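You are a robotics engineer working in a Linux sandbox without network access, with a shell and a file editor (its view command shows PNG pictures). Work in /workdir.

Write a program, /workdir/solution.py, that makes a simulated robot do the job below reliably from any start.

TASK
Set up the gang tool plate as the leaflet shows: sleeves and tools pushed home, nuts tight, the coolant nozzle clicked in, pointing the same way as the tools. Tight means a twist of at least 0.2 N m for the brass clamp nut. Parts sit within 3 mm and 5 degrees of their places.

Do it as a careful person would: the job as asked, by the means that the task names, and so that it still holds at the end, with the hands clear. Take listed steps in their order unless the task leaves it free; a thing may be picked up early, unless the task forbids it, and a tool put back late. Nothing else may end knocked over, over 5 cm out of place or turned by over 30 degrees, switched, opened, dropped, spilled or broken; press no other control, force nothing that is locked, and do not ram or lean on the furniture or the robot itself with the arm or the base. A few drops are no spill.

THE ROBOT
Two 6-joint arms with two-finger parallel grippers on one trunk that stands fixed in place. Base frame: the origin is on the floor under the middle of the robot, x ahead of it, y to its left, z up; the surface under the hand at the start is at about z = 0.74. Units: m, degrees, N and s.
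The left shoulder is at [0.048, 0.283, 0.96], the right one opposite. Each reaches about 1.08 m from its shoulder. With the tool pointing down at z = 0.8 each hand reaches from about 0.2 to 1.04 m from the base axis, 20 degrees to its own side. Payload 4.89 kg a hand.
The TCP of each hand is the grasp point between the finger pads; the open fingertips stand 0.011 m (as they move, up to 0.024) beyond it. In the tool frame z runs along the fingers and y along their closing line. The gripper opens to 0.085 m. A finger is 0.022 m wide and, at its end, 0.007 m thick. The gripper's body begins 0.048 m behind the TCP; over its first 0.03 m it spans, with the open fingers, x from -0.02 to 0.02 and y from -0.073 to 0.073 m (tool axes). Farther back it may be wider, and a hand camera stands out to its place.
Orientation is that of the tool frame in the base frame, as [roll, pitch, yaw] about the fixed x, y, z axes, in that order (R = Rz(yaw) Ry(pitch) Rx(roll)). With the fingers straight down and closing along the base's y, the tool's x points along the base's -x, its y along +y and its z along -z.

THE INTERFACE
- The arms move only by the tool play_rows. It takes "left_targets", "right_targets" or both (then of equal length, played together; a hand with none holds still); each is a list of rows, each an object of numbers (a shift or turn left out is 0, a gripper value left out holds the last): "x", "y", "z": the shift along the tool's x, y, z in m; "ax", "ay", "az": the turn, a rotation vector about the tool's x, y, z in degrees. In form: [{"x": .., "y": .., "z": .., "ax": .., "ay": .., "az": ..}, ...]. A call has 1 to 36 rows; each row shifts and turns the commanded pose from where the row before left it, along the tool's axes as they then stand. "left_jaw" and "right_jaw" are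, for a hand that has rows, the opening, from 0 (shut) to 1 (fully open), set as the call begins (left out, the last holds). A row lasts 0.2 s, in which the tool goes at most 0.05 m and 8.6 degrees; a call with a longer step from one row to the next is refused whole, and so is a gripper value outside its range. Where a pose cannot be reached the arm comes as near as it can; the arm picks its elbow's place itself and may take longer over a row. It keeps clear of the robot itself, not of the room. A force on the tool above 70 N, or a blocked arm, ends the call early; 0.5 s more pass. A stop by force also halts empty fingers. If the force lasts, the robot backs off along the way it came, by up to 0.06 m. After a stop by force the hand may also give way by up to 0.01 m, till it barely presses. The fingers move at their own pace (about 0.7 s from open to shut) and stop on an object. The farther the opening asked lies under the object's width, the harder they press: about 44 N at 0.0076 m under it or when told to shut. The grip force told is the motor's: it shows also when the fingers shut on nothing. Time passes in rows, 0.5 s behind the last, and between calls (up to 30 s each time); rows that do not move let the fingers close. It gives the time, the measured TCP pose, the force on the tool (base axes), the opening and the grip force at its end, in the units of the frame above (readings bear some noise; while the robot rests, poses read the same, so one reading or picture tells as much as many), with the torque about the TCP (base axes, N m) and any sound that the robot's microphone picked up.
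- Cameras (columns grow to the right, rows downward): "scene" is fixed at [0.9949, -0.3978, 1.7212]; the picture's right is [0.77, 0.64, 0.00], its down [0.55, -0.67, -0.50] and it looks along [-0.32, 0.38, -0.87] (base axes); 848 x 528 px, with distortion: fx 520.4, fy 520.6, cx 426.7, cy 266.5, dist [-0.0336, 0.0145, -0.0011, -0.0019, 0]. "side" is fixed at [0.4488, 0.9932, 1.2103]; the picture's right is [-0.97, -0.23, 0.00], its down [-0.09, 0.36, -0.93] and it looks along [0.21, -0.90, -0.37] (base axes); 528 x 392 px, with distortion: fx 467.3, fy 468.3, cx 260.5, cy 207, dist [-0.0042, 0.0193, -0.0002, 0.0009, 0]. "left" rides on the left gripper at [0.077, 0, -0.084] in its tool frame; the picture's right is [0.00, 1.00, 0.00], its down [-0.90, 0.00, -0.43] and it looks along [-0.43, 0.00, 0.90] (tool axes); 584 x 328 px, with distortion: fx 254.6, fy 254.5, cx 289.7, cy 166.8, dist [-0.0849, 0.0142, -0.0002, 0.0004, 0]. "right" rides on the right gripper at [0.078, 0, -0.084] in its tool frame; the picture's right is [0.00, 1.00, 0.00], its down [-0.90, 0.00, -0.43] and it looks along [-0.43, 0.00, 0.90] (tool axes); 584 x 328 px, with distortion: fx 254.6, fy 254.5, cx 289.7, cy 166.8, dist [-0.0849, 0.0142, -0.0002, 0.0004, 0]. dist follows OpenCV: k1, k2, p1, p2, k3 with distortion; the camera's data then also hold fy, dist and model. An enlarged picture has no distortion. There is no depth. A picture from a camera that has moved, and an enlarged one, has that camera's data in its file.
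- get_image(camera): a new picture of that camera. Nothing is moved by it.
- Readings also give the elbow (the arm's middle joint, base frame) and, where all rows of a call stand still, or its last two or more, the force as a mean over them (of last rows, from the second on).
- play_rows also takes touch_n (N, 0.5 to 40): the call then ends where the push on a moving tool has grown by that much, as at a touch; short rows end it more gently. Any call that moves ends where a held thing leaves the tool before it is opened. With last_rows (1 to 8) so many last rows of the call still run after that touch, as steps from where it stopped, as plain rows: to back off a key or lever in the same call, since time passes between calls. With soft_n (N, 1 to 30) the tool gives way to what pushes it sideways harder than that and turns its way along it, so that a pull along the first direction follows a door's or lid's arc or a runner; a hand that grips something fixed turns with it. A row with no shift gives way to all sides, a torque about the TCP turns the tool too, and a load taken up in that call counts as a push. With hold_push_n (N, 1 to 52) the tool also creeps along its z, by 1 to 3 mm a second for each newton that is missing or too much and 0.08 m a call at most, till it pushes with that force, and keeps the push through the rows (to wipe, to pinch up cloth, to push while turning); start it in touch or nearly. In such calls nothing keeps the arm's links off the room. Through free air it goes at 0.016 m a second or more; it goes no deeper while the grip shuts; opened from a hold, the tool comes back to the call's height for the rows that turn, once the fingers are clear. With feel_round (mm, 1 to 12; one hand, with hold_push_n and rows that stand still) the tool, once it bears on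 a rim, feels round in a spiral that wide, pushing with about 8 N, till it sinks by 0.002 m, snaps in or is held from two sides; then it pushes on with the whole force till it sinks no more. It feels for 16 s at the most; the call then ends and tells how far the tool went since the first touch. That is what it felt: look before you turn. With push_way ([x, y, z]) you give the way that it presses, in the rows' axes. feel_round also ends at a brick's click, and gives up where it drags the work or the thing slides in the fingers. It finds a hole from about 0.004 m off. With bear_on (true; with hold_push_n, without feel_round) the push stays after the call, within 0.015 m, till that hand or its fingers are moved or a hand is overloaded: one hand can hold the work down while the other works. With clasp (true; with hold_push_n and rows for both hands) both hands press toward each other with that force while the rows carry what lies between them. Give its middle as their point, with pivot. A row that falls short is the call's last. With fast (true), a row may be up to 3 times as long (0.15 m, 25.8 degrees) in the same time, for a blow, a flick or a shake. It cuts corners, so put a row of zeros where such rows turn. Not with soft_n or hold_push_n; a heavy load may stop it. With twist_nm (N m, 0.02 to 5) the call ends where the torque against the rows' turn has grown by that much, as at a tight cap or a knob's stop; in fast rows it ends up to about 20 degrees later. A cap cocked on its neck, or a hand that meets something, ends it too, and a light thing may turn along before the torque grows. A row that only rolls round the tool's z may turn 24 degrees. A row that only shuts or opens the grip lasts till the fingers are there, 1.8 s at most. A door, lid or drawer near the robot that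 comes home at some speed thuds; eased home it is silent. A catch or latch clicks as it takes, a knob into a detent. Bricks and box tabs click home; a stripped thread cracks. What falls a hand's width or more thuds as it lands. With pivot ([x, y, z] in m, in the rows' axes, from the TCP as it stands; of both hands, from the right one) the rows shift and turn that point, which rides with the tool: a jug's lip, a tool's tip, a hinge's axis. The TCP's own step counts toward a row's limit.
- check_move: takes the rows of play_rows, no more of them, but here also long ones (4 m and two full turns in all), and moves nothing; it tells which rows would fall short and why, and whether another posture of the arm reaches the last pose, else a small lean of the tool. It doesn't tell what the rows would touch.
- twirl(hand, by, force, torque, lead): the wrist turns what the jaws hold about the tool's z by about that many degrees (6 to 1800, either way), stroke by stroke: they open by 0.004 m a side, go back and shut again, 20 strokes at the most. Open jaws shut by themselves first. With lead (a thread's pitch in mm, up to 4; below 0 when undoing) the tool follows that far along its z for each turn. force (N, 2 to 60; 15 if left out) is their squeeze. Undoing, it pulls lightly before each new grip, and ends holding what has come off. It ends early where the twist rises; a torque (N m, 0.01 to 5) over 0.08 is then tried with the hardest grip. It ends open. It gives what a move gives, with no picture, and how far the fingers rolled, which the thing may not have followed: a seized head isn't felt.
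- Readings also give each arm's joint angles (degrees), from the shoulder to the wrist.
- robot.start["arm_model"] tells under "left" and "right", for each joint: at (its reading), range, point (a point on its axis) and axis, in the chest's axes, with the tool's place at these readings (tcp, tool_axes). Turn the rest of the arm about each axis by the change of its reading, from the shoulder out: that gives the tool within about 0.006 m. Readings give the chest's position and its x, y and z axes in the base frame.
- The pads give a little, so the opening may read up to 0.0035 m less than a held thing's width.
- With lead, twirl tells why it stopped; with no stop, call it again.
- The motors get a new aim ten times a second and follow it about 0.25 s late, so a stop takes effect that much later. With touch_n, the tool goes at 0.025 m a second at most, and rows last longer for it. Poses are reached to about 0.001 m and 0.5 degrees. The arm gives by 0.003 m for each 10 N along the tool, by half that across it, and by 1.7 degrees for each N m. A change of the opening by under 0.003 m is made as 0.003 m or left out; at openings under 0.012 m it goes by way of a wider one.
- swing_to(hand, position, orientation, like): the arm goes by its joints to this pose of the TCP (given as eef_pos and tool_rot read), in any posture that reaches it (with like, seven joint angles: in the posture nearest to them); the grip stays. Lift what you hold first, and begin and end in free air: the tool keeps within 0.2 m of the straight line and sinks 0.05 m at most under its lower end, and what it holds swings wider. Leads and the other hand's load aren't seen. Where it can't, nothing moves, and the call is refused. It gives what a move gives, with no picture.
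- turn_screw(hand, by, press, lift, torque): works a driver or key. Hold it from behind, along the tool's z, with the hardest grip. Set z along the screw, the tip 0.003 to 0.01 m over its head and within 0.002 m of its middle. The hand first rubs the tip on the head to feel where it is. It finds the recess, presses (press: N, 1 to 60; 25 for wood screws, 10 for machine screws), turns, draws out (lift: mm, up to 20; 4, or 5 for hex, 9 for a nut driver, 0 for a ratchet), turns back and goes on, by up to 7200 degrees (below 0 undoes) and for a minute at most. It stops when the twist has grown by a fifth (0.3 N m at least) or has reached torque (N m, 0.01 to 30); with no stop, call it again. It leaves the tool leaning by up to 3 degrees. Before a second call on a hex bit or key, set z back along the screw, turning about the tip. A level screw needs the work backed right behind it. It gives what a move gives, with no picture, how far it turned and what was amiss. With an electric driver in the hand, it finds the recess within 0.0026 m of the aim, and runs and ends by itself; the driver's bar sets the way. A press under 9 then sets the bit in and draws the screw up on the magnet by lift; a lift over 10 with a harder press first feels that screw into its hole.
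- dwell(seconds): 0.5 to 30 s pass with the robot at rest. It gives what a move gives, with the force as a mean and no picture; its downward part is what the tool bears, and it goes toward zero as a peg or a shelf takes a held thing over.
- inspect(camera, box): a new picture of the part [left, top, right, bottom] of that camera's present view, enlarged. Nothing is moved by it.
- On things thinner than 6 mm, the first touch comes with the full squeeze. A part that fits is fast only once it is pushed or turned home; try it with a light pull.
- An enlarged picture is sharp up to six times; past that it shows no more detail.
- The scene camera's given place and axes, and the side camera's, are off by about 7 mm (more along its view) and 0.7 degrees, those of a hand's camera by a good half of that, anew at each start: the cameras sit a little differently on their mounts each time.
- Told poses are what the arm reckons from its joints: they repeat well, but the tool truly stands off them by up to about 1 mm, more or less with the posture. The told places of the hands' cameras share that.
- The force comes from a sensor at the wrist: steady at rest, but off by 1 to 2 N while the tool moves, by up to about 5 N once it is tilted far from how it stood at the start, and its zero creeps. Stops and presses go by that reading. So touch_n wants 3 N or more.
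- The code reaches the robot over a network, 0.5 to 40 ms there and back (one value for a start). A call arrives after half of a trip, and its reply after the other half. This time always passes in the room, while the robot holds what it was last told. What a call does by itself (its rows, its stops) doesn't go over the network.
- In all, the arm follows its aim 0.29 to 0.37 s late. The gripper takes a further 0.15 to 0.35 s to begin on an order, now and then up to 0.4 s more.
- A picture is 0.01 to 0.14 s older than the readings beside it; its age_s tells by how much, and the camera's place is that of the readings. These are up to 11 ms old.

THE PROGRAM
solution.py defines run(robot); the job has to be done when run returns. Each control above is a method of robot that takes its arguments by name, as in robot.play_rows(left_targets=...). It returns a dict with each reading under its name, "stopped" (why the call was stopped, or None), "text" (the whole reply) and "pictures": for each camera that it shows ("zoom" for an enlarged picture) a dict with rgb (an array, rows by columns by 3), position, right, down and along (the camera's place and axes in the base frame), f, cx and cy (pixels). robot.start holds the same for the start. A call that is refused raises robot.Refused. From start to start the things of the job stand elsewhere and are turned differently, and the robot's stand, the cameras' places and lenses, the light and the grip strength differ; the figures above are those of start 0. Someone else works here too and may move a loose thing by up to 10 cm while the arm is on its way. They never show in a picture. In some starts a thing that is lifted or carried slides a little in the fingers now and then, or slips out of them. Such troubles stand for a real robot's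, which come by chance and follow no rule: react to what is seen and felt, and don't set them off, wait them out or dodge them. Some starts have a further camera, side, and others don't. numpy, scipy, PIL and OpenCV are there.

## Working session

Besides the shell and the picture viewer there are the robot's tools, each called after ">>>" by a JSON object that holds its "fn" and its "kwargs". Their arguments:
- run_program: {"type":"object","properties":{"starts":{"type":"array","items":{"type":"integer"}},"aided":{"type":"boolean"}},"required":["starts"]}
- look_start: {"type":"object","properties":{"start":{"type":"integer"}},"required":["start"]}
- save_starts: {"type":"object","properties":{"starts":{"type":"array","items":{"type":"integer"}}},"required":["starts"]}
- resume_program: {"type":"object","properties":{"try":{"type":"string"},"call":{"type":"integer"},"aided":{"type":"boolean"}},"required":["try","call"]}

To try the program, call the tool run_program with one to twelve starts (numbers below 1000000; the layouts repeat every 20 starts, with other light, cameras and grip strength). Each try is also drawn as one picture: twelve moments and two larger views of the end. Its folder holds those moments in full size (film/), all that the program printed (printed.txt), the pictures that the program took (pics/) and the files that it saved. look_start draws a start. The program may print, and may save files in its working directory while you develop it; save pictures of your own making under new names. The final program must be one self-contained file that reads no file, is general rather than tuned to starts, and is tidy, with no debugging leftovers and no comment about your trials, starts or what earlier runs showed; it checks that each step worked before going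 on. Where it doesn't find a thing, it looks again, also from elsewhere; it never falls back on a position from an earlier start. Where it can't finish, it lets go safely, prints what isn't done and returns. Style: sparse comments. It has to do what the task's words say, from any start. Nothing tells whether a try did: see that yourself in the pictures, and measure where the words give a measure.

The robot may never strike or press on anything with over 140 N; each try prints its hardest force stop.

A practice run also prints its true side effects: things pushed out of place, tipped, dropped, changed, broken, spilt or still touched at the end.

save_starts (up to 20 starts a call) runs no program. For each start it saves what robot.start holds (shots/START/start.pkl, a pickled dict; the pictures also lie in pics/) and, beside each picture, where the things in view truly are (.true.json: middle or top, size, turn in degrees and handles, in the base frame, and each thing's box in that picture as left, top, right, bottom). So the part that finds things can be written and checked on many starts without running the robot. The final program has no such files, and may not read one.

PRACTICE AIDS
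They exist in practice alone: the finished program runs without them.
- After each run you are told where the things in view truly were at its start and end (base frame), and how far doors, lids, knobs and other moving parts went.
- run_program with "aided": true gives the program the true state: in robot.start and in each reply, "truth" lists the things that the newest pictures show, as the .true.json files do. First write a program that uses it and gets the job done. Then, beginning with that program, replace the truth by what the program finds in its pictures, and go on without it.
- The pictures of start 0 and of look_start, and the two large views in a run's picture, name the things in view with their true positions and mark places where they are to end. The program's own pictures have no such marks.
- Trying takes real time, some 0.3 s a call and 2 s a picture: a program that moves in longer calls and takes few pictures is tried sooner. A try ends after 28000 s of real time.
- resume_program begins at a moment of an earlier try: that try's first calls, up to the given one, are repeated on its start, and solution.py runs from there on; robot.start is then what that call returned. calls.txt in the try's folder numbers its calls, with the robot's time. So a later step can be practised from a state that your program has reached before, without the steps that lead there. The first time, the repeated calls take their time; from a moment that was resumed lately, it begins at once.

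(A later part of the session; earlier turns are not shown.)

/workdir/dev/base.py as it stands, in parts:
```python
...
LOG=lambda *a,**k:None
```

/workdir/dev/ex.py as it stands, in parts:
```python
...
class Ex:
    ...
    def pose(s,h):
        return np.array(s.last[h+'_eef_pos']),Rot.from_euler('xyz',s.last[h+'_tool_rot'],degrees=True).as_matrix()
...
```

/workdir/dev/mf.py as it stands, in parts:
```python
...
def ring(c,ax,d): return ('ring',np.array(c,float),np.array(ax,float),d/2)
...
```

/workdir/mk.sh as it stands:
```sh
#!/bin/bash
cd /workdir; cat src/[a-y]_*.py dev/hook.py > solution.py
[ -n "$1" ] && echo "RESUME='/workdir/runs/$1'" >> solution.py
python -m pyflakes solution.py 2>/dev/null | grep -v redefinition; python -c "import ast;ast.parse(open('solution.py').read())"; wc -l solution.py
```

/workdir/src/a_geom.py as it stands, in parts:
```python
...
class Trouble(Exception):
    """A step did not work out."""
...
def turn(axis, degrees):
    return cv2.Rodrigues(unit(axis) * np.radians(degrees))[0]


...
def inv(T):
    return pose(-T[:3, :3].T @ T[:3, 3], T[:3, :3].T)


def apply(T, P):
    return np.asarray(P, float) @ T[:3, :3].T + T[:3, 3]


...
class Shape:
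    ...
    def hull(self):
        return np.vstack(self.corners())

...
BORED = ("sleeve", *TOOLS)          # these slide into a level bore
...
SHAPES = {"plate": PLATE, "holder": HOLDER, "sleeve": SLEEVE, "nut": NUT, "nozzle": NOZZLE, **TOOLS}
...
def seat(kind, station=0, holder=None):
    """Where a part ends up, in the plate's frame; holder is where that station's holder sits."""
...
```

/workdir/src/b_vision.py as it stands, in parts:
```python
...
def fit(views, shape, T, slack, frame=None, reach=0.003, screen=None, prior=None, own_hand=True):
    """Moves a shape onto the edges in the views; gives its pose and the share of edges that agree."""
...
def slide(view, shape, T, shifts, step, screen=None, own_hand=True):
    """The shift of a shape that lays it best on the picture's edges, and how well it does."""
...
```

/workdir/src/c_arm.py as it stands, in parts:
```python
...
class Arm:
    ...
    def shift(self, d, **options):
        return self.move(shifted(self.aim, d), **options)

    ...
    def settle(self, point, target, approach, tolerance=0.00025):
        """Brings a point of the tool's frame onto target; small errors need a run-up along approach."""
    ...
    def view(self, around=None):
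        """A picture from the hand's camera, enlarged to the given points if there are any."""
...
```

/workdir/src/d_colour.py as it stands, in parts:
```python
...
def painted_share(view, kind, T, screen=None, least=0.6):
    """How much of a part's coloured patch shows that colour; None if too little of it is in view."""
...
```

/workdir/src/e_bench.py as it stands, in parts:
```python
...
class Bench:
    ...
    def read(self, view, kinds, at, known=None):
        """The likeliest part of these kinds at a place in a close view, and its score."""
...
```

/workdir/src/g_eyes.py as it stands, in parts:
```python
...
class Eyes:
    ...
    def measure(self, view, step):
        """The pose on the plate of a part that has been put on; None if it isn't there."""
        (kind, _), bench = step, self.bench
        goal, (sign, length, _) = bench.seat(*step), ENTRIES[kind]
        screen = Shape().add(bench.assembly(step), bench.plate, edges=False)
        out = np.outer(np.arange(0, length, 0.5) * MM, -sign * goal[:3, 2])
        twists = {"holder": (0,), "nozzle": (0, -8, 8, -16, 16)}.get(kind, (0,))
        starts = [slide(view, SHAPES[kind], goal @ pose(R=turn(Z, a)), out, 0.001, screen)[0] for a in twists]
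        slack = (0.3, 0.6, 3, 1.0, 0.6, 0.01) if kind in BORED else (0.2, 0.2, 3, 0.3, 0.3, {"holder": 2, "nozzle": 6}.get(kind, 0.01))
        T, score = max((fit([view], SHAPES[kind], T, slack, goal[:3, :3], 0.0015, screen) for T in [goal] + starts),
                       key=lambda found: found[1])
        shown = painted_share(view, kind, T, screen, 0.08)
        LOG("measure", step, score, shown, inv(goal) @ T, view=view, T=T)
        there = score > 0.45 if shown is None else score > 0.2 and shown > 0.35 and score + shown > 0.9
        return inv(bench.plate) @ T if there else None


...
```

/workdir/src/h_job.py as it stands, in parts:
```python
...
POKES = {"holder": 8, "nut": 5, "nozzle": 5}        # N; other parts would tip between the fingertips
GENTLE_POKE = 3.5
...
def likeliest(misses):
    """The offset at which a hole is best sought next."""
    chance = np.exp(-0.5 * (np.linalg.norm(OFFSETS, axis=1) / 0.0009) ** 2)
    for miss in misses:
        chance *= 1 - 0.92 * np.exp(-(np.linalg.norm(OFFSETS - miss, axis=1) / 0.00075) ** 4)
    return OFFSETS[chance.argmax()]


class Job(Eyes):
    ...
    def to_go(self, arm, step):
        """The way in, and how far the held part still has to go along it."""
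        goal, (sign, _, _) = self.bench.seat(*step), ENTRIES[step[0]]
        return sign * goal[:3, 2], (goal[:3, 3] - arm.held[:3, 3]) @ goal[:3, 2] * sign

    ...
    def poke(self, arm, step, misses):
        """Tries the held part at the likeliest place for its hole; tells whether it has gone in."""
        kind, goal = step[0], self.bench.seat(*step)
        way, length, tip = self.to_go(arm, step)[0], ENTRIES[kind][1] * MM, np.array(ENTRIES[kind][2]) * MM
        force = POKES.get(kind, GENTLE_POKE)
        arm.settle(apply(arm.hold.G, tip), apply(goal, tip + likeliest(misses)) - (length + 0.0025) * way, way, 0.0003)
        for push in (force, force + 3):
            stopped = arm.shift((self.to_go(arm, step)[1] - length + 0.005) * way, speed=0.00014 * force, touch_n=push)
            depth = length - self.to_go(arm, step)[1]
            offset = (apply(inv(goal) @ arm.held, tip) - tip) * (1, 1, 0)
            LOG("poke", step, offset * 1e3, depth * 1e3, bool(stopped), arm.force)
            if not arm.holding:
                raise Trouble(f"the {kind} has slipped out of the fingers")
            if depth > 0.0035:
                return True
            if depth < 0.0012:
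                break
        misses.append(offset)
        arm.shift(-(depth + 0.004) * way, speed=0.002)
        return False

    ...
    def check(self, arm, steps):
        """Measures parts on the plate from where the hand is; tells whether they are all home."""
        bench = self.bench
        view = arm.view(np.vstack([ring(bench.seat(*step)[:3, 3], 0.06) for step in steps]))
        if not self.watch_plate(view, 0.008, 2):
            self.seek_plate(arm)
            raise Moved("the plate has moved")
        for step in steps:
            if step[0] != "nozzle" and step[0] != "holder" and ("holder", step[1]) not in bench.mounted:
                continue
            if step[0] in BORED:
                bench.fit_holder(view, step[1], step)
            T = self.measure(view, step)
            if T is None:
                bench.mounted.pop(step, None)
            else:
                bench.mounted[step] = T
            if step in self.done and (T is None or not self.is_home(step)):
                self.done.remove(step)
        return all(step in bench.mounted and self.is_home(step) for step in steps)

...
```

```bash
cd /workdir && cat src/b_vision.py src/d_colour.py; ls runs/016_start17 | head -8; ls runs/016_start17 | wc -l; ls dev v | head -60
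```

```text
# ---------------------------------------------------------------- pictures and edge fitting

def widened(mask, cells):
    disc = cv2.getStructuringElement(cv2.MORPH_ELLIPSE, (2 * cells + 1, 2 * cells + 1))
    return cv2.dilate(mask.astype(np.uint8), disc) > 0


def colours(rgb):
    """Masks of the colours that matter, with the light's cast taken out by way of the green table top."""
    ratio = rgb / rgb[..., 1:2]
    green = (ratio[..., 0] < 0.94) & (ratio[..., 0] > 0.68) & (abs(ratio[..., 2] - 0.9) < 0.1) & (rgb[..., 1] > 70)
    table = np.median(rgb[green], axis=0) if green.mean() > 0.03 else np.array([108.0, 128.0, 114.0])
    hue, saturation, value = cv2.split(cv2.cvtColor((rgb * (np.array([0.84, 1.0, 0.89]) / table)).astype(np.float32),
                                                    cv2.COLOR_RGB2HSV))

    def tint(low, high, least, most=1.1, dimmest=0.3):
        return ((hue - low) % 360 < (high - low) % 360) & (saturation > least) & (saturation < most) & (value > dimmest)

    masks = {"table": tint(105, 180, 0.075, 0.32, 0.5), "gold": tint(35, 66, 0.58), "bronze": tint(12, 35, 0.62),
             "wood": tint(24, 48, 0.25, 0.6), "red": tint(335, 10, 0.55, dimmest=0.25),
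             "blue": tint(200, 250, 0.5, dimmest=0.25), "green": tint(105, 175, 0.38, dimmest=0.35)}
    glare = tint(42, 78, 0.12, dimmest=1.65)
    masks["gold"] |= glare
    masks["wood"] &= ~glare
    masks["dark"] = (value < 0.78) & (saturation < 0.42) & ~tint(105, 180, 0.075, 0.32, 0.36) & ~masks["wood"]
    masks["pale"] = (value >= 0.62) & (saturation < 0.25) & ~masks["table"]
    return masks


class View:
    """A picture without distortion, with its camera's pose and the hand that is in front of it."""

    def __init__(self, picture, correction=None, tool=None, width=OPEN):
        rgb = np.ascontiguousarray(picture["rgb"])
        self.f, self.centre = float(picture["f"]), np.array([picture["cx"], picture["cy"]], float)
        if "dist" in picture:
            K = np.array([[self.f, 0, self.centre[0]], [0, self.f, self.centre[1]], [0, 0, 1]])
            lens = K.copy()
            lens[1, 1] = picture.get("fy", self.f)
            maps = cv2.initUndistortRectifyMap(lens, np.array(picture["dist"], float), None, K,
                                               rgb.shape[1::-1], cv2.CV_32FC1)
            rgb = cv2.remap(rgb, *maps, cv2.INTER_CUBIC, borderMode=cv2.BORDER_REPLICATE)
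        self.rgb, self.size = rgb, np.array(rgb.shape[1::-1])
        self.smooth, self.blurs = cv2.GaussianBlur(rgb.astype(np.float32), (0, 0), 0.8), {}
        u, _, vt = np.linalg.svd(np.stack([picture[k] for k in ("right", "down", "along")], 1))
        self.told = pose(picture["position"], u @ vt)
        self.T = self.told if correction is None else self.told @ correction
        self.tool, self.width = tool, width
        self.screen = Shape() if tool is None else Shape().add(finger_shape(width), tool)

    @property
    def eye(self):
        return self.T[:3, 3]

    def own_hand(self):
        return self.covered(finger_shape(self.width).box((0, 0, -66), (40, 146, 36)), self.tool, 5)

    def carries(self, shape, T):
        """Counts a held part as a piece of the hand."""
        self.screen.add(shape, T, edges=False)
        self.own_hand |= self.covered(shape, T, 6)

    def masks(self):
        return colours(self.smooth + 1)

    def bare(self):
        return (self.masks["table"] | self.masks["wood"]).astype(np.float32)

    def blurred(self, sigma):
        sigma = round(2 * sigma) / 2
        if sigma not in self.blurs:
            self.blurs[sigma] = cv2.GaussianBlur(self.smooth, (0, 0), sigma)
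        return self.blurs[sigma]

    def project(self, P):
        C = (np.atleast_2d(P) - self.eye) @ self.T[:3, :3]
        return self.f * C[:, :2] / np.maximum(C[:, 2:], 1e-3) + self.centre

    def on_level(self, uv, z):
        uv = np.atleast_2d(uv)
        d = np.c_[(uv - self.centre) / self.f, np.ones(len(uv))] @ self.T[:3, :3].T
        return self.eye + d * ((z - self.eye[2]) / np.minimum(d[:, 2:], -1e-3))

    def inside(self, uv, margin=3):
        return ((uv >= margin) & (uv <= self.size - 1 - margin)).all(-1)

    def sample(self, uv, image=None):
        uv = np.asarray(uv, np.float32)
        grid = uv.reshape(len(uv), -1, 2)
        values = cv2.remap(self.smooth if image is None else image, grid, None, cv2.INTER_LINEAR,
                           borderMode=cv2.BORDER_REPLICATE)
        return values.reshape(uv.shape[:-1] + values.shape[2:])

    def covered(self, shape, T, grow=0):
        """The pixels that a shape covers."""
        mask = np.zeros(self.rgb.shape[:2], np.uint8)
        for corners in shape.corners():
            P = apply(T, corners)
            P = P[(P - self.eye) @ self.T[:3, 2] > 0.01]
            if len(P) > 2:
                cv2.fillConvexPoly(mask, cv2.convexHull(np.round(self.project(P)).astype(np.int32)), 1)
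        return widened(mask, grow)

    def outline(self, shape, T, screen=None, own_hand=True):
        """The shape's visible edge points: in the room, in the picture, their normals and weights."""
        P, tangent, outer = shape.visible(apply(inv(T), self.eye))
        P, tangent = apply(T, P), tangent @ T[:3, :3].T
        uv = self.project(P)
        keep = self.inside(uv)
        if own_hand:
            keep &= ~self.screen.hides(self.eye, P, 0.0004)
        if screen is not None:
            keep &= ~screen.hides(self.eye, P, -0.0003)
        P, uv = P[keep], uv[keep]
        t = self.project(P + 1e-4 * tangent[keep]) - uv
        length = np.linalg.norm(t, axis=1) + 1e-9
        face_on = np.minimum(1, length * np.linalg.norm(P - self.eye, axis=1) / (1e-4 * self.f))
        return P, uv, np.c_[-t[:, 1], t[:, 0]] / length[:, None], np.where(outer[keep], 1.0, 0.5) * face_on

    def steps(self, uv, normal, offsets):
        """How sharply the colour changes across each edge point, at these offsets from it."""
        along = np.c_[normal[:, 1], -normal[:, 0]]
        at = uv[:, None] + offsets[None, :, None] * normal[:, None]
        change = sum(self.sample(at + k * along[:, None] + 0.7 * normal[:, None])
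                     - self.sample(at + k * along[:, None] - 0.7 * normal[:, None]) for k in (-1.5, 0, 1.5))
        return np.linalg.norm(change, axis=-1) / 3

    def match(self, uv, normal, reach):
        """The offset from each point to the likeliest edge, and how clear that edge is (0 to 1)."""
        offsets = np.arange(-np.ceil(reach) - 0.5, np.ceil(reach) + 0.6, 0.5)
        g = self.steps(uv, normal, offsets)
        peak = (g[:, 1:-1] >= g[:, 2:]) & (g[:, 1:-1] > g[:, :-2])
        merit = peak * np.minimum(g[:, 1:-1], 40) * np.exp(-(offsets[1:-1] / reach) ** 2)
        i, k = np.arange(len(g)), merit.argmax(1) + 1
        a, b, c = g[i, k - 1], g[i, k], g[i, k + 1]
        offset = offsets[k] + np.clip(0.25 * (a - c) / np.minimum(a - 2 * b + c, -1e-6), -0.3, 0.3)
        return offset, np.clip((b - 3) / 8, 0, 1) * peak.any(1)

    def slopes(self, P, normal):
        """How the picture of each point moves along its normal as the point moves in the room."""
        C = (P - self.eye) @ self.T[:3, :3]
        g = np.c_[normal, -(normal * C[:, :2]).sum(1) / C[:, 2]] * (self.f / C[:, 2:])
        return g @ self.T[:3, :3].T


def edge_terms(view, shape, T, reach, screen=None, own_hand=True):
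    """Points, slopes, offsets and weights of the shape's edges in one view; reach is in metres."""
    P, uv, normal, weight = view.outline(shape, T, screen, own_hand)
    if len(P) < 3:
        return np.zeros((0, 3)), np.zeros((0, 3)), np.zeros(0), np.zeros(0), 0.0, 0.0
    scale = view.f / np.linalg.norm(P - view.eye, axis=1).mean()
    pixels = max(2.0, reach * scale)
    offset, clear = view.match(uv, normal, pixels)
    agree = (weight * clear * (abs(offset) < max(1.0, 0.0003 * scale))).sum()
    return (P, view.slopes(P, normal), offset, weight * clear / (1 + (offset / (0.3 * pixels)) ** 2) ** 2,
            agree, weight.sum())


def nudged(T, step):
    return pose(T[:3, 3] + step[:3], Rotation.from_rotvec(step[3:]).as_matrix() @ T[:3, :3])


def difference(A, B):
    return np.r_[A[:3, 3] - B[:3, 3], Rotation.from_matrix(A[:3, :3] @ B[:3, :3].T).as_rotvec()]


def stiffness(slack, frame=None):
    """The weight of a prior, from its slack: mm along and degrees about the frame's axes."""
    R = np.kron(np.eye(2), np.eye(3) if frame is None else frame)
    return R @ np.diag(np.r_[np.array(slack[:3]) * MM, np.radians(slack[3:])] ** -2.0) @ R.T


def fit(views, shape, T, slack, frame=None, reach=0.003, screen=None, prior=None, own_hand=True):
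    """Moves a shape onto the edges in the views; gives its pose and the share of edges that agree."""
    prior, K = T if prior is None else prior, stiffness(slack, frame)
    agree = total = 0.0
    for r in np.r_[np.geomspace(reach, 0.0005, 6), 0.0005, 0.0005]:
        H, b, agree, total = K.copy(), K @ difference(prior, T), 0.0, 0.0
        for view in views:
            P, g, offset, weight, a, n = edge_terms(view, shape, T, r, screen, own_hand)
            J = np.c_[g, np.cross(P - T[:3, 3], g)]
            H += J.T @ (J * weight[:, None])
            b += J.T @ (offset * weight)
            agree, total = agree + a, total + n
        T = nudged(T, np.linalg.solve(H, b))
    return T, agree / max(total, 15)


def grid(*spans):
    """All shifts made of steps along the given (direction, radius, step)."""
    shifts = np.zeros((1, 3))
    for direction, radius, step in spans:
        ticks = np.arange(-round(radius / step), round(radius / step) + 1) * step
        shifts = (shifts[:, None] + ticks[None, :, None] * direction).reshape(-1, 3)
    return shifts


def slide(view, shape, T, shifts, step, screen=None, own_hand=True):
    """The shift of a shape that lays it best on the picture's edges, and how well it does."""
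    P, uv, normal, weight = view.outline(shape, T, screen, own_hand)
    if len(P) < 8:
        return T, 0.0
    keep = slice(None, None, len(P) // 120 + 1)
    P, normal, weight = P[keep], normal[keep], weight[keep]
    span = max(1.0, 0.7 * step * view.f / np.linalg.norm(P.mean(0) - view.eye))
    blur = view.blurred(0.7 * span)
    at = view.project((P[None] + shifts[:, None]).reshape(-1, 3)).reshape(len(shifts), -1, 2)
    g = np.linalg.norm(view.sample(at + span * normal, blur) - view.sample(at - span * normal, blur), axis=-1)
    merit = np.sqrt(np.minimum(g, 60)) @ weight / weight.sum()
    return shifted(T, shifts[merit.argmax()]), merit.max()


def calibrate(views):
    """The camera's true place on the hand, from views of the finger pads; None if they aren't made out."""
    marks = []
    for view in views:
        view.T, shape, R = view.told, pad_shape(view.width), view.told[:3, :3]
        shifts = grid((R[:, 0], 0.011, 0.001), (R[:, 1], 0.011, 0.001), (R[:, 2], 0.014, 0.002))
        T = slide(view, shape, view.tool, shifts, 0.001, own_hand=False)[0]
        T, score = fit([view], shape, T, (3, 3, 3, 0.5, 0.5, 0.5), reach=0.001, own_hand=False)
        if score > 0.75:
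            P, uv, normal, weight = view.outline(shape, T, None, False)
            offset, clear = view.match(uv, normal, 2.0)
            marks.append((view, apply(view.tool @ inv(T), P), uv + offset[:, None] * normal, normal,
                          weight * clear / (1 + offset ** 2) ** 2))
    if len(marks) < 2:
        return None
    K, correction = stiffness((4, 4, 4, 0.4, 0.4, 0.4)), np.eye(4)
    for spread in (60, 20, 5, 2, 1, 1):
        H, b = K.copy(), K @ difference(np.eye(4), correction)
        for view, P, uv, normal, weight in marks:
            view.T, R = view.told @ correction, view.told[:3, :3]
            g, offset = view.slopes(P, normal), ((uv - view.project(P)) * normal).sum(1)
            weight = weight / (1 + (offset / spread) ** 2)
            J = np.c_[-g @ R, -np.cross(P - view.eye, g) @ R]
            H += J.T @ (J * weight[:, None])
            b += J.T @ (offset * weight)
        correction = nudged(correction, np.linalg.solve(H, b))
    return correction


# ---------------------------------------------------------------- finding parts

# Each kind's coloured patch (mm): colour, middle, least and most half-width, how far the middle may be misjudged.
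PATCHES = {
    "nozzle": ("blue", (7, 0, 64), 3, 13, 16), "blue": ("blue", (0, 0, -7), 3, 15, 4),
    "red": ("red", (0, 0, -7), 3, 15, 4), "green": ("green", (0, 0, -7), 2.5, 15, 4),
    "sleeve": ("bronze", (0, 0, 6), 5, 20, 10), "nut": ("gold", (0, 0, 11), 4, 19, 6),
    "yellow": ("gold", (0, 0, -7), 4, 19, 4), "holder": ("dark", (0, 0, 20), 14, 48, 14),
}
PAINTED = {"nozzle": Shape(), "holder": HOLDER, "nut": NUT, "sleeve": SLEEVE,
           **{colour: Shape().rod((0, 0, -13.7), (0, 0, -0.3), 19.6) for colour in TOOLS}}
PAINTED["nozzle"].solids = [NOZZLE.solids[i] for i in (2, 4, 5, 6)]
SKINS = {kind: shape.points(0.003) for kind, shape in PAINTED.items()}
CORES = {kind: np.vstack([apply(F, grid((X, h[0] / 2, h[0] / 2), (Y, h[1] / 2, h[1] / 2), (Z, 0.7 * h[2], 0.003)))
                          for F, h, _ in shape.solids]) for kind, shape in SHAPES.items()}


class Part:
    def __init__(self, kind, T, floor=TABLE, cradled=False):
        self.kind, self.shape, self.T, self.floor, self.cradled = kind, SHAPES[kind], T, floor, cradled

    @property
    def middle(self):
        return apply(self.T, self.shape.hull().mean(0))

    @property
    def spins(self):
        """Whether it looks the same however it is turned on its support."""
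        return self.kind != "holder" and abs(self.T[2, 2]) > 0.9

    @property
    def slack(self):
        """How far it may be from its reckoned pose, given that it rests on something."""
        tilt = 0.3 if self.cradled or self.kind in ("holder", "nut") else 2.5
        return 10, 10, 0.4 if tilt < 1 else 0.8, tilt, tilt, 0.01 if self.spins else 8


def painted_share(view, kind, T, screen=None, least=0.6):
    """How much of a part's coloured patch shows that colour; None if too little of it is in view."""
    P = apply(T, SKINS[kind][~SHAPES[kind].hides(apply(inv(T), view.eye), SKINS[kind], -0.0004)])
    uv = view.project(P)
    shown = view.inside(uv, 0) & (view.sample(uv, view.own_hand.astype(np.float32)) < 0.5)
    if screen is not None:
        shown &= ~screen.hides(view.eye, P, -0.0002)
    if shown.mean() < least:
        return None
    mask = widened(view.masks[PATCHES[kind][0]], int(np.ceil(0.0007 * view.f / np.linalg.norm(P[0] - view.eye))))
    return view.sample(uv[shown], mask.astype(np.float32)).mean()


def blotches(view, mask, least, most, ground, blind):
    """Middles of the patches of a mask that have a part's size, lie on the ground and are in full view."""
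    mask = cv2.morphologyEx(mask.astype(np.uint8), cv2.MORPH_CLOSE, np.ones((3, 3), np.uint8))
    count, labels, stats, centres = cv2.connectedComponentsWithStats(mask)
    depth = cv2.distanceTransform(mask, cv2.DIST_L2, 3)
    for k in range(1, count):
        at = view.on_level(centres[k], TABLE + 0.015)[0]
        if stats[k, 4] < 12 or not (0.28 < at[0] < 1.15 and abs(at[1]) < 0.82):
            continue
        patch, scale = labels == k, view.f * MM / ((at - view.eye) @ view.T[:3, 2])
        if not least <= depth[patch].max() / scale <= most or (patch & blind).any():
            continue
        if ground[widened(patch, int(min(12 * scale, 25))) & ~widened(patch, 3)].mean() > 0.35:
            weight = cv2.GaussianBlur(patch.astype(np.float32), (0, 0), 14 * scale)
            yield view.on_level(cv2.minMaxLoc(weight)[3], TABLE + 0.015)[0]


def filled_share(view, kind, T):
    """How much of a part's picture shows neither table nor wood."""
    uv = view.project(apply(T, CORES[kind]))
    return (1 - view.sample(uv, view.bare))[view.inside(uv, 0)].sum() / len(uv)


def rated(view, part, screen):
    """A part fitted to the view from where it is thought to be, and a score for its edges and colours."""
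    T, score = fit([view], part.shape, part.T, part.slack, screen=screen)
    score *= min(1.0, (painted_share(view, part.kind, T, screen, 0.4) or 0.0) / 0.5)
    return Part(part.kind, T, part.floor, part.cradled), score * min(1.0, filled_share(view, part.kind, T) / 0.85)


def polished(view, part, screen):
    """The best of the fits that start near the part's pose."""
    found = [rated(view, part, screen)]
    if found[0][1] < 0.8:
        centre, shifts = pose(part.middle), grid((X, 0.004, 0.001), (Y, 0.004, 0.001))
        for yaw in [0] if part.spins else (0, -3, 3, -6, 6):
            T = slide(view, part.shape, centre @ pose(R=turn(Z, yaw)) @ inv(centre) @ part.T, shifts, 0.001, screen)[0]
            found.append(rated(view, Part(part.kind, T, part.floor, part.cradled), screen))
    return max(found, key=lambda fitted: fitted[1])


def recognise(view, kind, at, floors, screen=None):
    """The best reading of the patch near this place as a part of this kind, and its score."""
    colour, patch, _, size, play = PATCHES[kind]
    shape, best = SHAPES[kind], (None, 0.0)
    uv, scale = view.project(at)[0], view.f * MM / np.linalg.norm(at - view.eye)
    near = cv2.circle(np.zeros(view.rgb.shape[:2], np.uint8), np.round(uv).astype(int).tolist(), int(14 * scale), 1, -1)
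    uv = cv2.minMaxLoc(cv2.GaussianBlur(view.masks[colour].astype(np.float32), (0, 0), 0.4 * size * scale), near)[3]
    shifts = grid((X, play * MM, 0.002), (Y, play * MM, 0.002))
    ways = [(rest, floor, False) for rest in RESTS[kind] for floor in floors]
    if TABLE + BOARD in floors and kind in BORED:
        ways.insert(0, (CRADLE, TABLE, True))
    for rest, floor, cradled in ways:
        middle = apply(rest, np.array(patch) * MM)
        x, y, _ = view.on_level(uv, floor + middle[2])[0]
        tried = []
        for yaw in [0] if Part(kind, rest).spins else range(0, 360, 6):
            T, merit = slide(view, shape, flat(x, y, yaw, floor) @ shifted(rest, -middle * (1, 1, 0)), shifts, 0.002, screen)
            tried.append((T, merit * filled_share(view, kind, T)))
        tops = [tried[k] for k in range(len(tried)) if tried[k][1] >= max(tried[k - 1][1], tried[(k + 1) % len(tried)][1])]
        fits = [rated(view, Part(kind, T, floor, cradled), screen) for T, _ in sorted(tops, key=lambda top: -top[1])[:6]]
        part, score = max(fits, key=lambda fitted: fitted[1])
        if 0.25 < score < 0.8:
            part, score = polished(view, part, screen)
        score *= 1.0 if rest is ways[0][0] else 0.82
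        if score > best[1]:
            best = part, score
        if best[1] > 0.8 or cradled and best[1] > 0.56:
            break
    return best
001_identify.pkl
002_identify.pkl
003_identify.pkl
004_identify.pkl
005_identify.pkl
006_identify.pkl
007_identify.pkl
008_identify.pkl
400
dev:
__pycache__
base.py
dbg.py
ex.py
hook.py
m1.py
m2.py
m3.py
m4.py
m5.py
main_survey.py
maps.py
mf.py
mock.py
pushes.py
sh.py
t1.py
t10.py
t11.py
t12.py
t13.py
t2.py
t3.py
t4.py
t5.py
t6.py
t7.py
t8.py
t9.py
tr.py
u1.py
u2.py
u3.py
u4.py
u5.py
u6.py
u7.py
u8.py
u9.py
x0.py

v:
a.png
b.png
bench1.pkl
bench10.pkl
bench13.pkl
bench15.pkl
bench3.pkl
c.png
cal.pkl
d.png
mock12
mock17
o1.txt
o2.txt
prof
```

```bash
cd /workdir && grep -E "poke|push|held|measure|trouble" runs/016_start17/log.txt | cut -c1-150 | sed -n 20,95p
```

```text
049 c165 t237 measure ('holder', 1) 0.804 0.991 [-0.2  0.  -0.5][-0.   0.1 -0.2]
052 c182 t265 held holder 0.935 [0.1 0.  0.1][ 0.  -0.1 -0.1]
054 c184 t267 held holder 0.985 [-0.1 -0.3  0.1][-0.   0.1 -0. ]
    c189 t275 poke ('holder', 2) [-0.1 -0.  47.6][0.2 0.1 0. ] [-0.7  0.1 -3.8]
    c190 t277 push ('holder', 2) 6 [-0.2 -0.1 37.6][ 0.1 -0.   0. ] [-0.3  0.5 -1.6] False
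    c192 t285 push ('holder', 2) 10 [-0.3 -0.2  9.7][ 0. -0.  0.] [-0.7  0.1 -0.9] False
    c194 t292 push ('holder', 2) 16 [-0.4 -0.3 -0.3][ 0.  -0.  -0.1] [-0.6  0.7 -1.5] False
057 c198 t297 measure ('holder', 2) 0.837 0.99 [-0.2  0.  -0.7][-0.  -0.  -0.1]
060 c213 t325 held holder 0.893 [-0.1 -0.2  0.1][-0.   0.1  0. ]
062 c215 t326 held holder 0.906 [0.1 0.  0.1][0. 0. 0.]
    c218 t332 poke ('holder', 3) [-0.2  0.1 47.6][-0.1 -0.  -0.2] [ 0.1  0.5 -4.5]
    c219 t334 push ('holder', 3) 6 [-0.2  0.5 37.7][-0.1 -0.  -0.2] [ 0.5  0.8 -1.5] False
    c221 t342 push ('holder', 3) 10 [-0.5  0.3  8.7][-0.   0.3 -0.3] [ 0.2  1.1 -5.3] False
    c223 t349 push ('holder', 3) 16 [-0.3  0.3 -0.3][-0.1 -0.  -0.3] [ 0.9  0.5 -1.6] False
065 c227 t353 measure ('holder', 3) 0.839 0.998 [ 0.1  0.1 -0.5][-0.1 -0.2 -0.1]
068 c243 t377 held sleeve 0.892 [ 0.  -0.2 -0.1][0.  0.1 0. ]
070 c245 t380 held sleeve 0.876 [ 0.1  0.1 -0.2][ 0.  -0.1 -0. ]
072 c288 t453 held sleeve 0.887 [-0.  -0.3  0.3][ 0.  -3.   0.1]
074 c290 t456 held sleeve 0.847 [ 0.1  0.3 -0. ][ 0.  -0.3 -0. ]
    c294 t464 poke ('sleeve', 0) [ -0.5   0.3 -27.2][ 0.3 -0.1 -0.1] [-0.4 -1.9 -0.1]
    c295 t467 push ('sleeve', 0) 6 [-0.7 -0.1 -1.3][ 0.3 -0.1 -0.1] [ 0.  -1.4  0.4] False
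    c296 t469 push ('sleeve', 0) 10 [-0.8  0.  -1.2][ 0.5 -0.  -0.1] [-0.9 -1.   0.5] False
    c297 t470 push ('sleeve', 0) 16 [-0.9  0.2 -1. ][ 0.7  0.3 -0.3] [-1.6 -0.2  1. ] False
077 c301 t474 measure ('sleeve', 0) 0.634 0.602 [-0.   0.2  0.1][0.1 0.1 0. ]
080 c318 t498 held sleeve 0.87 [ 0.1 -0.1 -0. ][-0.   0.2  0.1]
082 c320 t501 held sleeve 0.873 [-0.   0.1 -0.2][ 0. -0.  0.]
    c325 t510 poke ('sleeve', 1) [  0.3  -0.2 -27.1][-0.1  0.2  0.2] [0.2 1.7 0.3]
    c326 t513 push ('sleeve', 1) 6 [-1.1 -0.4 -1.7][0.  0.6 0.1] [0.  0.5 1.1] False
    c327 t515 push ('sleeve', 1) 10 [-1.1 -0.2 -1.6][ 0.   0.7 -0.3] [-0.1  0.4  0.6] False
    c328 t516 push ('sleeve', 1) 16 [-1.1  0.6 -0.8][0.3 0.7 0.1] [-1.2  0.3  2.8] False
085 c332 t520 measure ('sleeve', 1) 0.838 0.641 [-0.   0.2  0.5][0.1 0.1 0. ]
088 c349 t542 held sleeve 0.88 [ 0.2 -0.2  0. ][-0.   0.1 -0.1]
090 c351 t546 held sleeve 0.878 [-0.   0.1 -0.2][-0.  -0.  -0.1]
    c354 t552 poke ('sleeve', 2) [  0.3   0.1 -26.7][ 0.  -0.4  0.3] [-0.1  1.9  0.1]
    c355 t554 push ('sleeve', 2) 6 [-1.2 -0.  -9.7][ 0.1 -0.5  0.3] [1.  1.3 0.6] False
    c356 t556 push ('sleeve', 2) 10 [-1.6  0.1 -1.1][ 0.1 -0.4  0.3] [-0.5  0.9  1.5] False
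    c357 t558 push ('sleeve', 2) 16 [-2.3  0.6 -0.4][ 0.1 -0.5  0.4] [-0.6  1.8  3.1] False
093 c361 t562 measure ('sleeve', 2) 0.861 0.718 [-0.   0.3  0.4][0.1 0.1 0. ]
096 c376 t582 held sleeve 0.863 [-0.3 -0.3 -0.1][0.  0.  0.1]
098 c378 t586 held sleeve 0.875 [ 0.2  0.2 -0.2][-0. -0. -0.]
    c381 t592 poke ('sleeve', 3) [ -0.2   0.  -27. ][-0.2  0.2 -0.1] [-0.1  0.1 -1.1]
    c382 t596 push ('sleeve', 3) 6 [-0.7 -0.1 -1.7][-0.1  0.2 -0.1] [-1.5  0.5  1. ] False
    c383 t597 push ('sleeve', 3) 10 [-0.7  0.  -1.5][-0.1  0.7 -0.2] [0.2 0.4 0.2] False
    c384 t599 push ('sleeve', 3) 16 [-1.   0.5 -0.8][ 0.2  0.4 -0. ] [-1.4  0.6  1.3] False
101 c388 t603 measure ('sleeve', 3) 0.846 0.699 [-0.   0.2  0.5][0.1 0.1 0. ]
104 c402 t622 held red 0.686 [ 0.3 -0.2  0. ][-0.  -0.1  0.1]
106 c404 t626 held red 0.645 [-0.4 -0.1 -0. ][ 0.  -0.  -0.1]
108 c449 t696 held red 0.712 [0.5 0.  0.1][ 0.  -0.1  0. ]
110 c451 t699 held red 0.653 [-0.3  0.  -0. ][ 0.  -0.  -0.1]
    c453 t704 poke ('red', 0) [  0.2   0.1 -23.6][-0.1 -0.2  0.1] [ 0.  -0.4  0.7]
    c454 t705 push ('red', 0) 6 [ -0.2   0.1 -17.5][0.  0.  0.1] [-0.2  0.3  0.7] False
    c455 t707 push ('red', 0) 10 [ -0.2   0.2 -17.1][0.1 0.3 0. ] [0.6 0.  0.3] False
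    c456 t710 push ('red', 0) 16 [-0.3 -0.   0.5][ 0.   0.3 -0.1] [-2.1  0.   0.6] False
113 c460 t714 measure ('red', 0) 0.414 0.936 [0.  0.2 0.5][ 0.1 -0.  -0. ]
117 c479 t747 held yellow 0.816 [ 0.  -0.3 -0. ][-0. -0.  0.]
119 c481 t751 held yellow 0.631 [-0.1  0.1 -0. ][-0.  0.  0.]
    c486 t758 poke ('yellow', 1) [ -0.2   0.2 -30.2][ 0.2 -0.   0.1] [ 0.5  1.  -0.6]
    c487 t760 poke ('yellow', 1) [  1.6   1.7 -31.5][ 0.2 -0.   0.1] [ 0.1  0.1 -0.6]
    c488 t762 poke ('yellow', 1) [  3.    3.1 -32.1][0.3 0.4 0.1] [-1.   0.4 -0.7]
    c489 t764 poke ('yellow', 1) [  1.    3.1 -32.1][ 0.3  0.3 -0.2] [-0.9 -0.2 -0.9]
    c490 t768 poke ('yellow', 1) [  0.5   1.6 -21.8][0.5 0.1 0.1] [-1.6 -2.3 -0.3]
    c491 t769 push ('yellow', 1) 6 [  0.2   1.2 -18. ][0.5 0.2 0.1] [ 0.3 -0.6 -0.1] False
    c492 t772 push ('yellow', 1) 10 [-0.   1.  -0.2][0.5 0.1 0.1] [-0.9 -0.3  0.5] False
122 c496 t776 measure ('yellow', 1) 0.285 0.875 [-0.  0. -0.][-0.  0. -0.]
    c496 t776 trouble ('yellow', 1) the yellow isn't home
    c558 t868 trouble ('yellow', 1) the yellow or the plate is not to be seen
    c679 t1085 trouble ('yellow', 1) the yellow or the plate is not to be seen
    c739 t1198 trouble ('yellow', 1) the yellow or the plate is not to be seen
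    c802 t1316 trouble ('yellow', 1) the yellow or the plate is not to be seen
    c923 t1549 trouble ('yellow', 1) the yellow or the plate is not to be seen
    c982 t1669 trouble ('yellow', 1) the yellow or the plate is not to be seen
```

```bash
cd /workdir && python - <<'E'
import re
p='src/h_job.py'; s=open(p).read()
old=s[s.index("        force = POKES.get(kind, GENTLE_POKE)\n"):s.index("        misses.append(offset)")]
new='''        force, enough = POKES.get(kind, GENTLE_POKE), 0.009 if kind in BORED else 0.0035
        arm.settle(apply(arm.hold.G, tip), apply(goal, tip + likeliest(misses)) - (length + 0.0025) * way, way, 0.0003)
        for push, least in ((force, 0.0012), (force + 3, 0.0035), (force + 7, enough)):
            stopped = arm.shift((self.to_go(arm, step)[1] - length + enough + 0.002) * way, speed=0.00014 * push, touch_n=push)
            depth = length - self.to_go(arm, step)[1]
            offset = (apply(inv(goal) @ arm.held, tip) - tip) * (1, 1, 0)
            LOG("poke", step, offset * 1e3, depth * 1e3, bool(stopped), arm.force)
            if not arm.holding:
                raise Trouble(f"the {kind} has slipped out of the fingers")
            if depth > enough:
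                return True
            if depth < least:
                break
'''
s=s.replace(old,new)
s=s.replace('''        view = arm.view(np.vstack([ring(bench.seat(*step)[:3, 3], 0.06) for step in steps]))
''','''        view = arm.view(np.vstack([ring(bench.seat(*step)[:3, 3], 0.06) for step in steps]
                                  + [apply(bench.seat(*step), SHAPES[step[0]].hull()) for step in steps]))
''')
open(p,'w').write(s)
p='src/g_eyes.py'; s=open(p).read()
old=s[s.index('        twists = {"holder"'):s.index("        T, score = max((fit([view], SHAPES[kind], T, slack, goal")]
new='''        swivels = kind == "nozzle" and painted_share(view, kind, goal, screen) is not None
        starts = [slide(view, SHAPES[kind], goal @ pose(R=turn(Z, a)), out, 0.001, screen)[0]
                  for a in (range(-24, 25, 6) if swivels else [0])]
        twist = 6 if swivels else 2 if kind == "holder" else 0.01
        slack = (0.3, 0.6, 3, 1.0, 0.6, twist) if kind in BORED else (0.2, 0.2, 3, 0.3, 0.3, twist)
'''
s=s.replace(old,new)
open(p,'w').write(s)
E
./mk.sh; cat dev/pushes.py; grep -E "trouble|moved|detour" runs/016_start*/log.txt | cut -c1-150 | head -40; nproc; export OMP_NUM_THREADS=1; (timeout 500 python dev/mock.py 17 1 0 0 2>&1 | tail -4)
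```

```text
2150 solution.py
import re,sys,glob
for run in sys.argv[1:]:
    out=[];cur=None
    for l in open(f'/workdir/runs/{run}/log.txt'):
        m=re.search(r" (push|measure|poke) \('(\w+)', (\d)\) (.*)",l)
        if not m: continue
        n=[float(x) for x in re.findall(r'-?\d+\.?\d*(?:e-?\d+)?',m[4].replace('None','9'))]
        k=m[2][:3]+m[3]
        if k!=cur: out.append('| '+k); cur=k
        if m[1]=='poke':
            if out[-1][0]=='p': out[-1]='p%d'%(int(out[-1][1:])+1)
            else: out.append('p1')
        elif m[1]=='push': out.append('%d:%.1f'%(n[0],n[3]))
        else: out.append('M%.2f(%.1f)'%(n[0],n[4]))
    print(run,' '.join(out))
runs/016_start12/log.txt:    c90 t114 trouble ('holder', 0) the holder or the plate is not to be seen
runs/016_start12/log.txt:    c146 t200 trouble ('holder', 0) the holder or the plate is not to be seen
runs/016_start12/log.txt:    c258 t373 trouble ('holder', 0) the holder or the plate is not to be seen
runs/016_start12/log.txt:    c314 t459 trouble ('holder', 0) the holder or the plate is not to be seen
runs/016_start12/log.txt:    c370 t544 trouble ('holder', 0) the holder or the plate is not to be seen
runs/016_start12/log.txt:    c396 t581 trouble ('holder', 0) the plate can't be moved to a better place
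runs/016_start12/log.txt:    c396 t581 trouble ('holder', 0) the plate can't be moved to a better place
runs/016_start12/log.txt:    c396 t581 trouble ('holder', 0) the plate can't be moved to a better place
runs/016_start12/log.txt:    c508 t772 trouble ('holder', 0) the holder or the plate is not to be seen
runs/016_start17/log.txt:    c464 t725 moved ('yellow', 1) the yellow lies differently
runs/016_start17/log.txt:    c496 t776 trouble ('yellow', 1) the yellow isn't home
runs/016_start17/log.txt:    c558 t868 trouble ('yellow', 1) the yellow or the plate is not to be seen
runs/016_start17/log.txt:    c679 t1085 trouble ('yellow', 1) the yellow or the plate is not to be seen
runs/016_start17/log.txt:    c739 t1198 trouble ('yellow', 1) the yellow or the plate is not to be seen
runs/016_start17/log.txt:    c802 t1316 trouble ('yellow', 1) the yellow or the plate is not to be seen
runs/016_start17/log.txt:    c923 t1549 trouble ('yellow', 1) the yellow or the plate is not to be seen
runs/016_start17/log.txt:    c982 t1669 trouble ('yellow', 1) the yellow or the plate is not to be seen
runs/016_start3/log.txt:    c75 t99 moved ('holder', 0) the plate has been moved to where there is room
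runs/016_start3/log.txt:    c368 t572 trouble ('sleeve', 1) the sleeve can't be seated as it is held
runs/016_start3/log.txt:    c478 t747 trouble ('sleeve', 3) the sleeve can't be seated as it is held
runs/016_start3/log.txt:    c540 t848 trouble ('sleeve', 3) the sleeve isn't home
runs/016_start3/log.txt:    c657 t1022 trouble ('red', 0) the red isn't home
runs/016_start3/log.txt:    c715 t1114 trouble ('red', 0) the red or the plate is not to be seen
runs/016_start3/log.txt:    c831 t1324 trouble ('red', 0) the red or the plate is not to be seen
runs/016_start3/log.txt:    c889 t1435 trouble ('red', 0) the red or the plate is not to be seen
runs/016_start3/log.txt:    c947 t1545 trouble ('red', 0) the red or the plate is not to be seen
runs/016_start7/log.txt:    c310 t493 trouble ('sleeve', 0) the sleeve can't be seated as it is held
runs/016_start7/log.txt:    c346 t556 trouble ('sleeve', 1) the right hand didn't get there: None
runs/016_start7/log.txt:    c515 t810 trouble ('yellow', 1) the right hand didn't get there: None
runs/016_start7/log.txt:    c544 t848 trouble ('yellow', 1) the yellow isn't home
runs/016_start7/log.txt:    c663 t1049 trouble ('yellow', 1) the yellow or the plate is not to be seen
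runs/016_start7/log.txt:    c720 t1164 trouble ('yellow', 1) the yellow or the plate is not to be seen
runs/016_start7/log.txt:    c778 t1277 trouble ('yellow', 1) the yellow or the plate is not to be seen
runs/016_start7/log.txt:    c895 t1499 trouble ('yellow', 1) the yellow or the plate is not to be seen
runs/016_start7/log.txt:    c952 t1613 trouble ('yellow', 1) the yellow or the plate is not to be seen
runs/016_start7/log.txt:    c1010 t1726 trouble ('yellow', 1) the yellow or the plate is not to be seen
2
The gang tool plate is set up.
calls 645 t 1075.4000000000137 real 120 fail {'stage': 0.5, 'noz0': 1.3}
layout 17 on 17 {'rim blue': 15}
```

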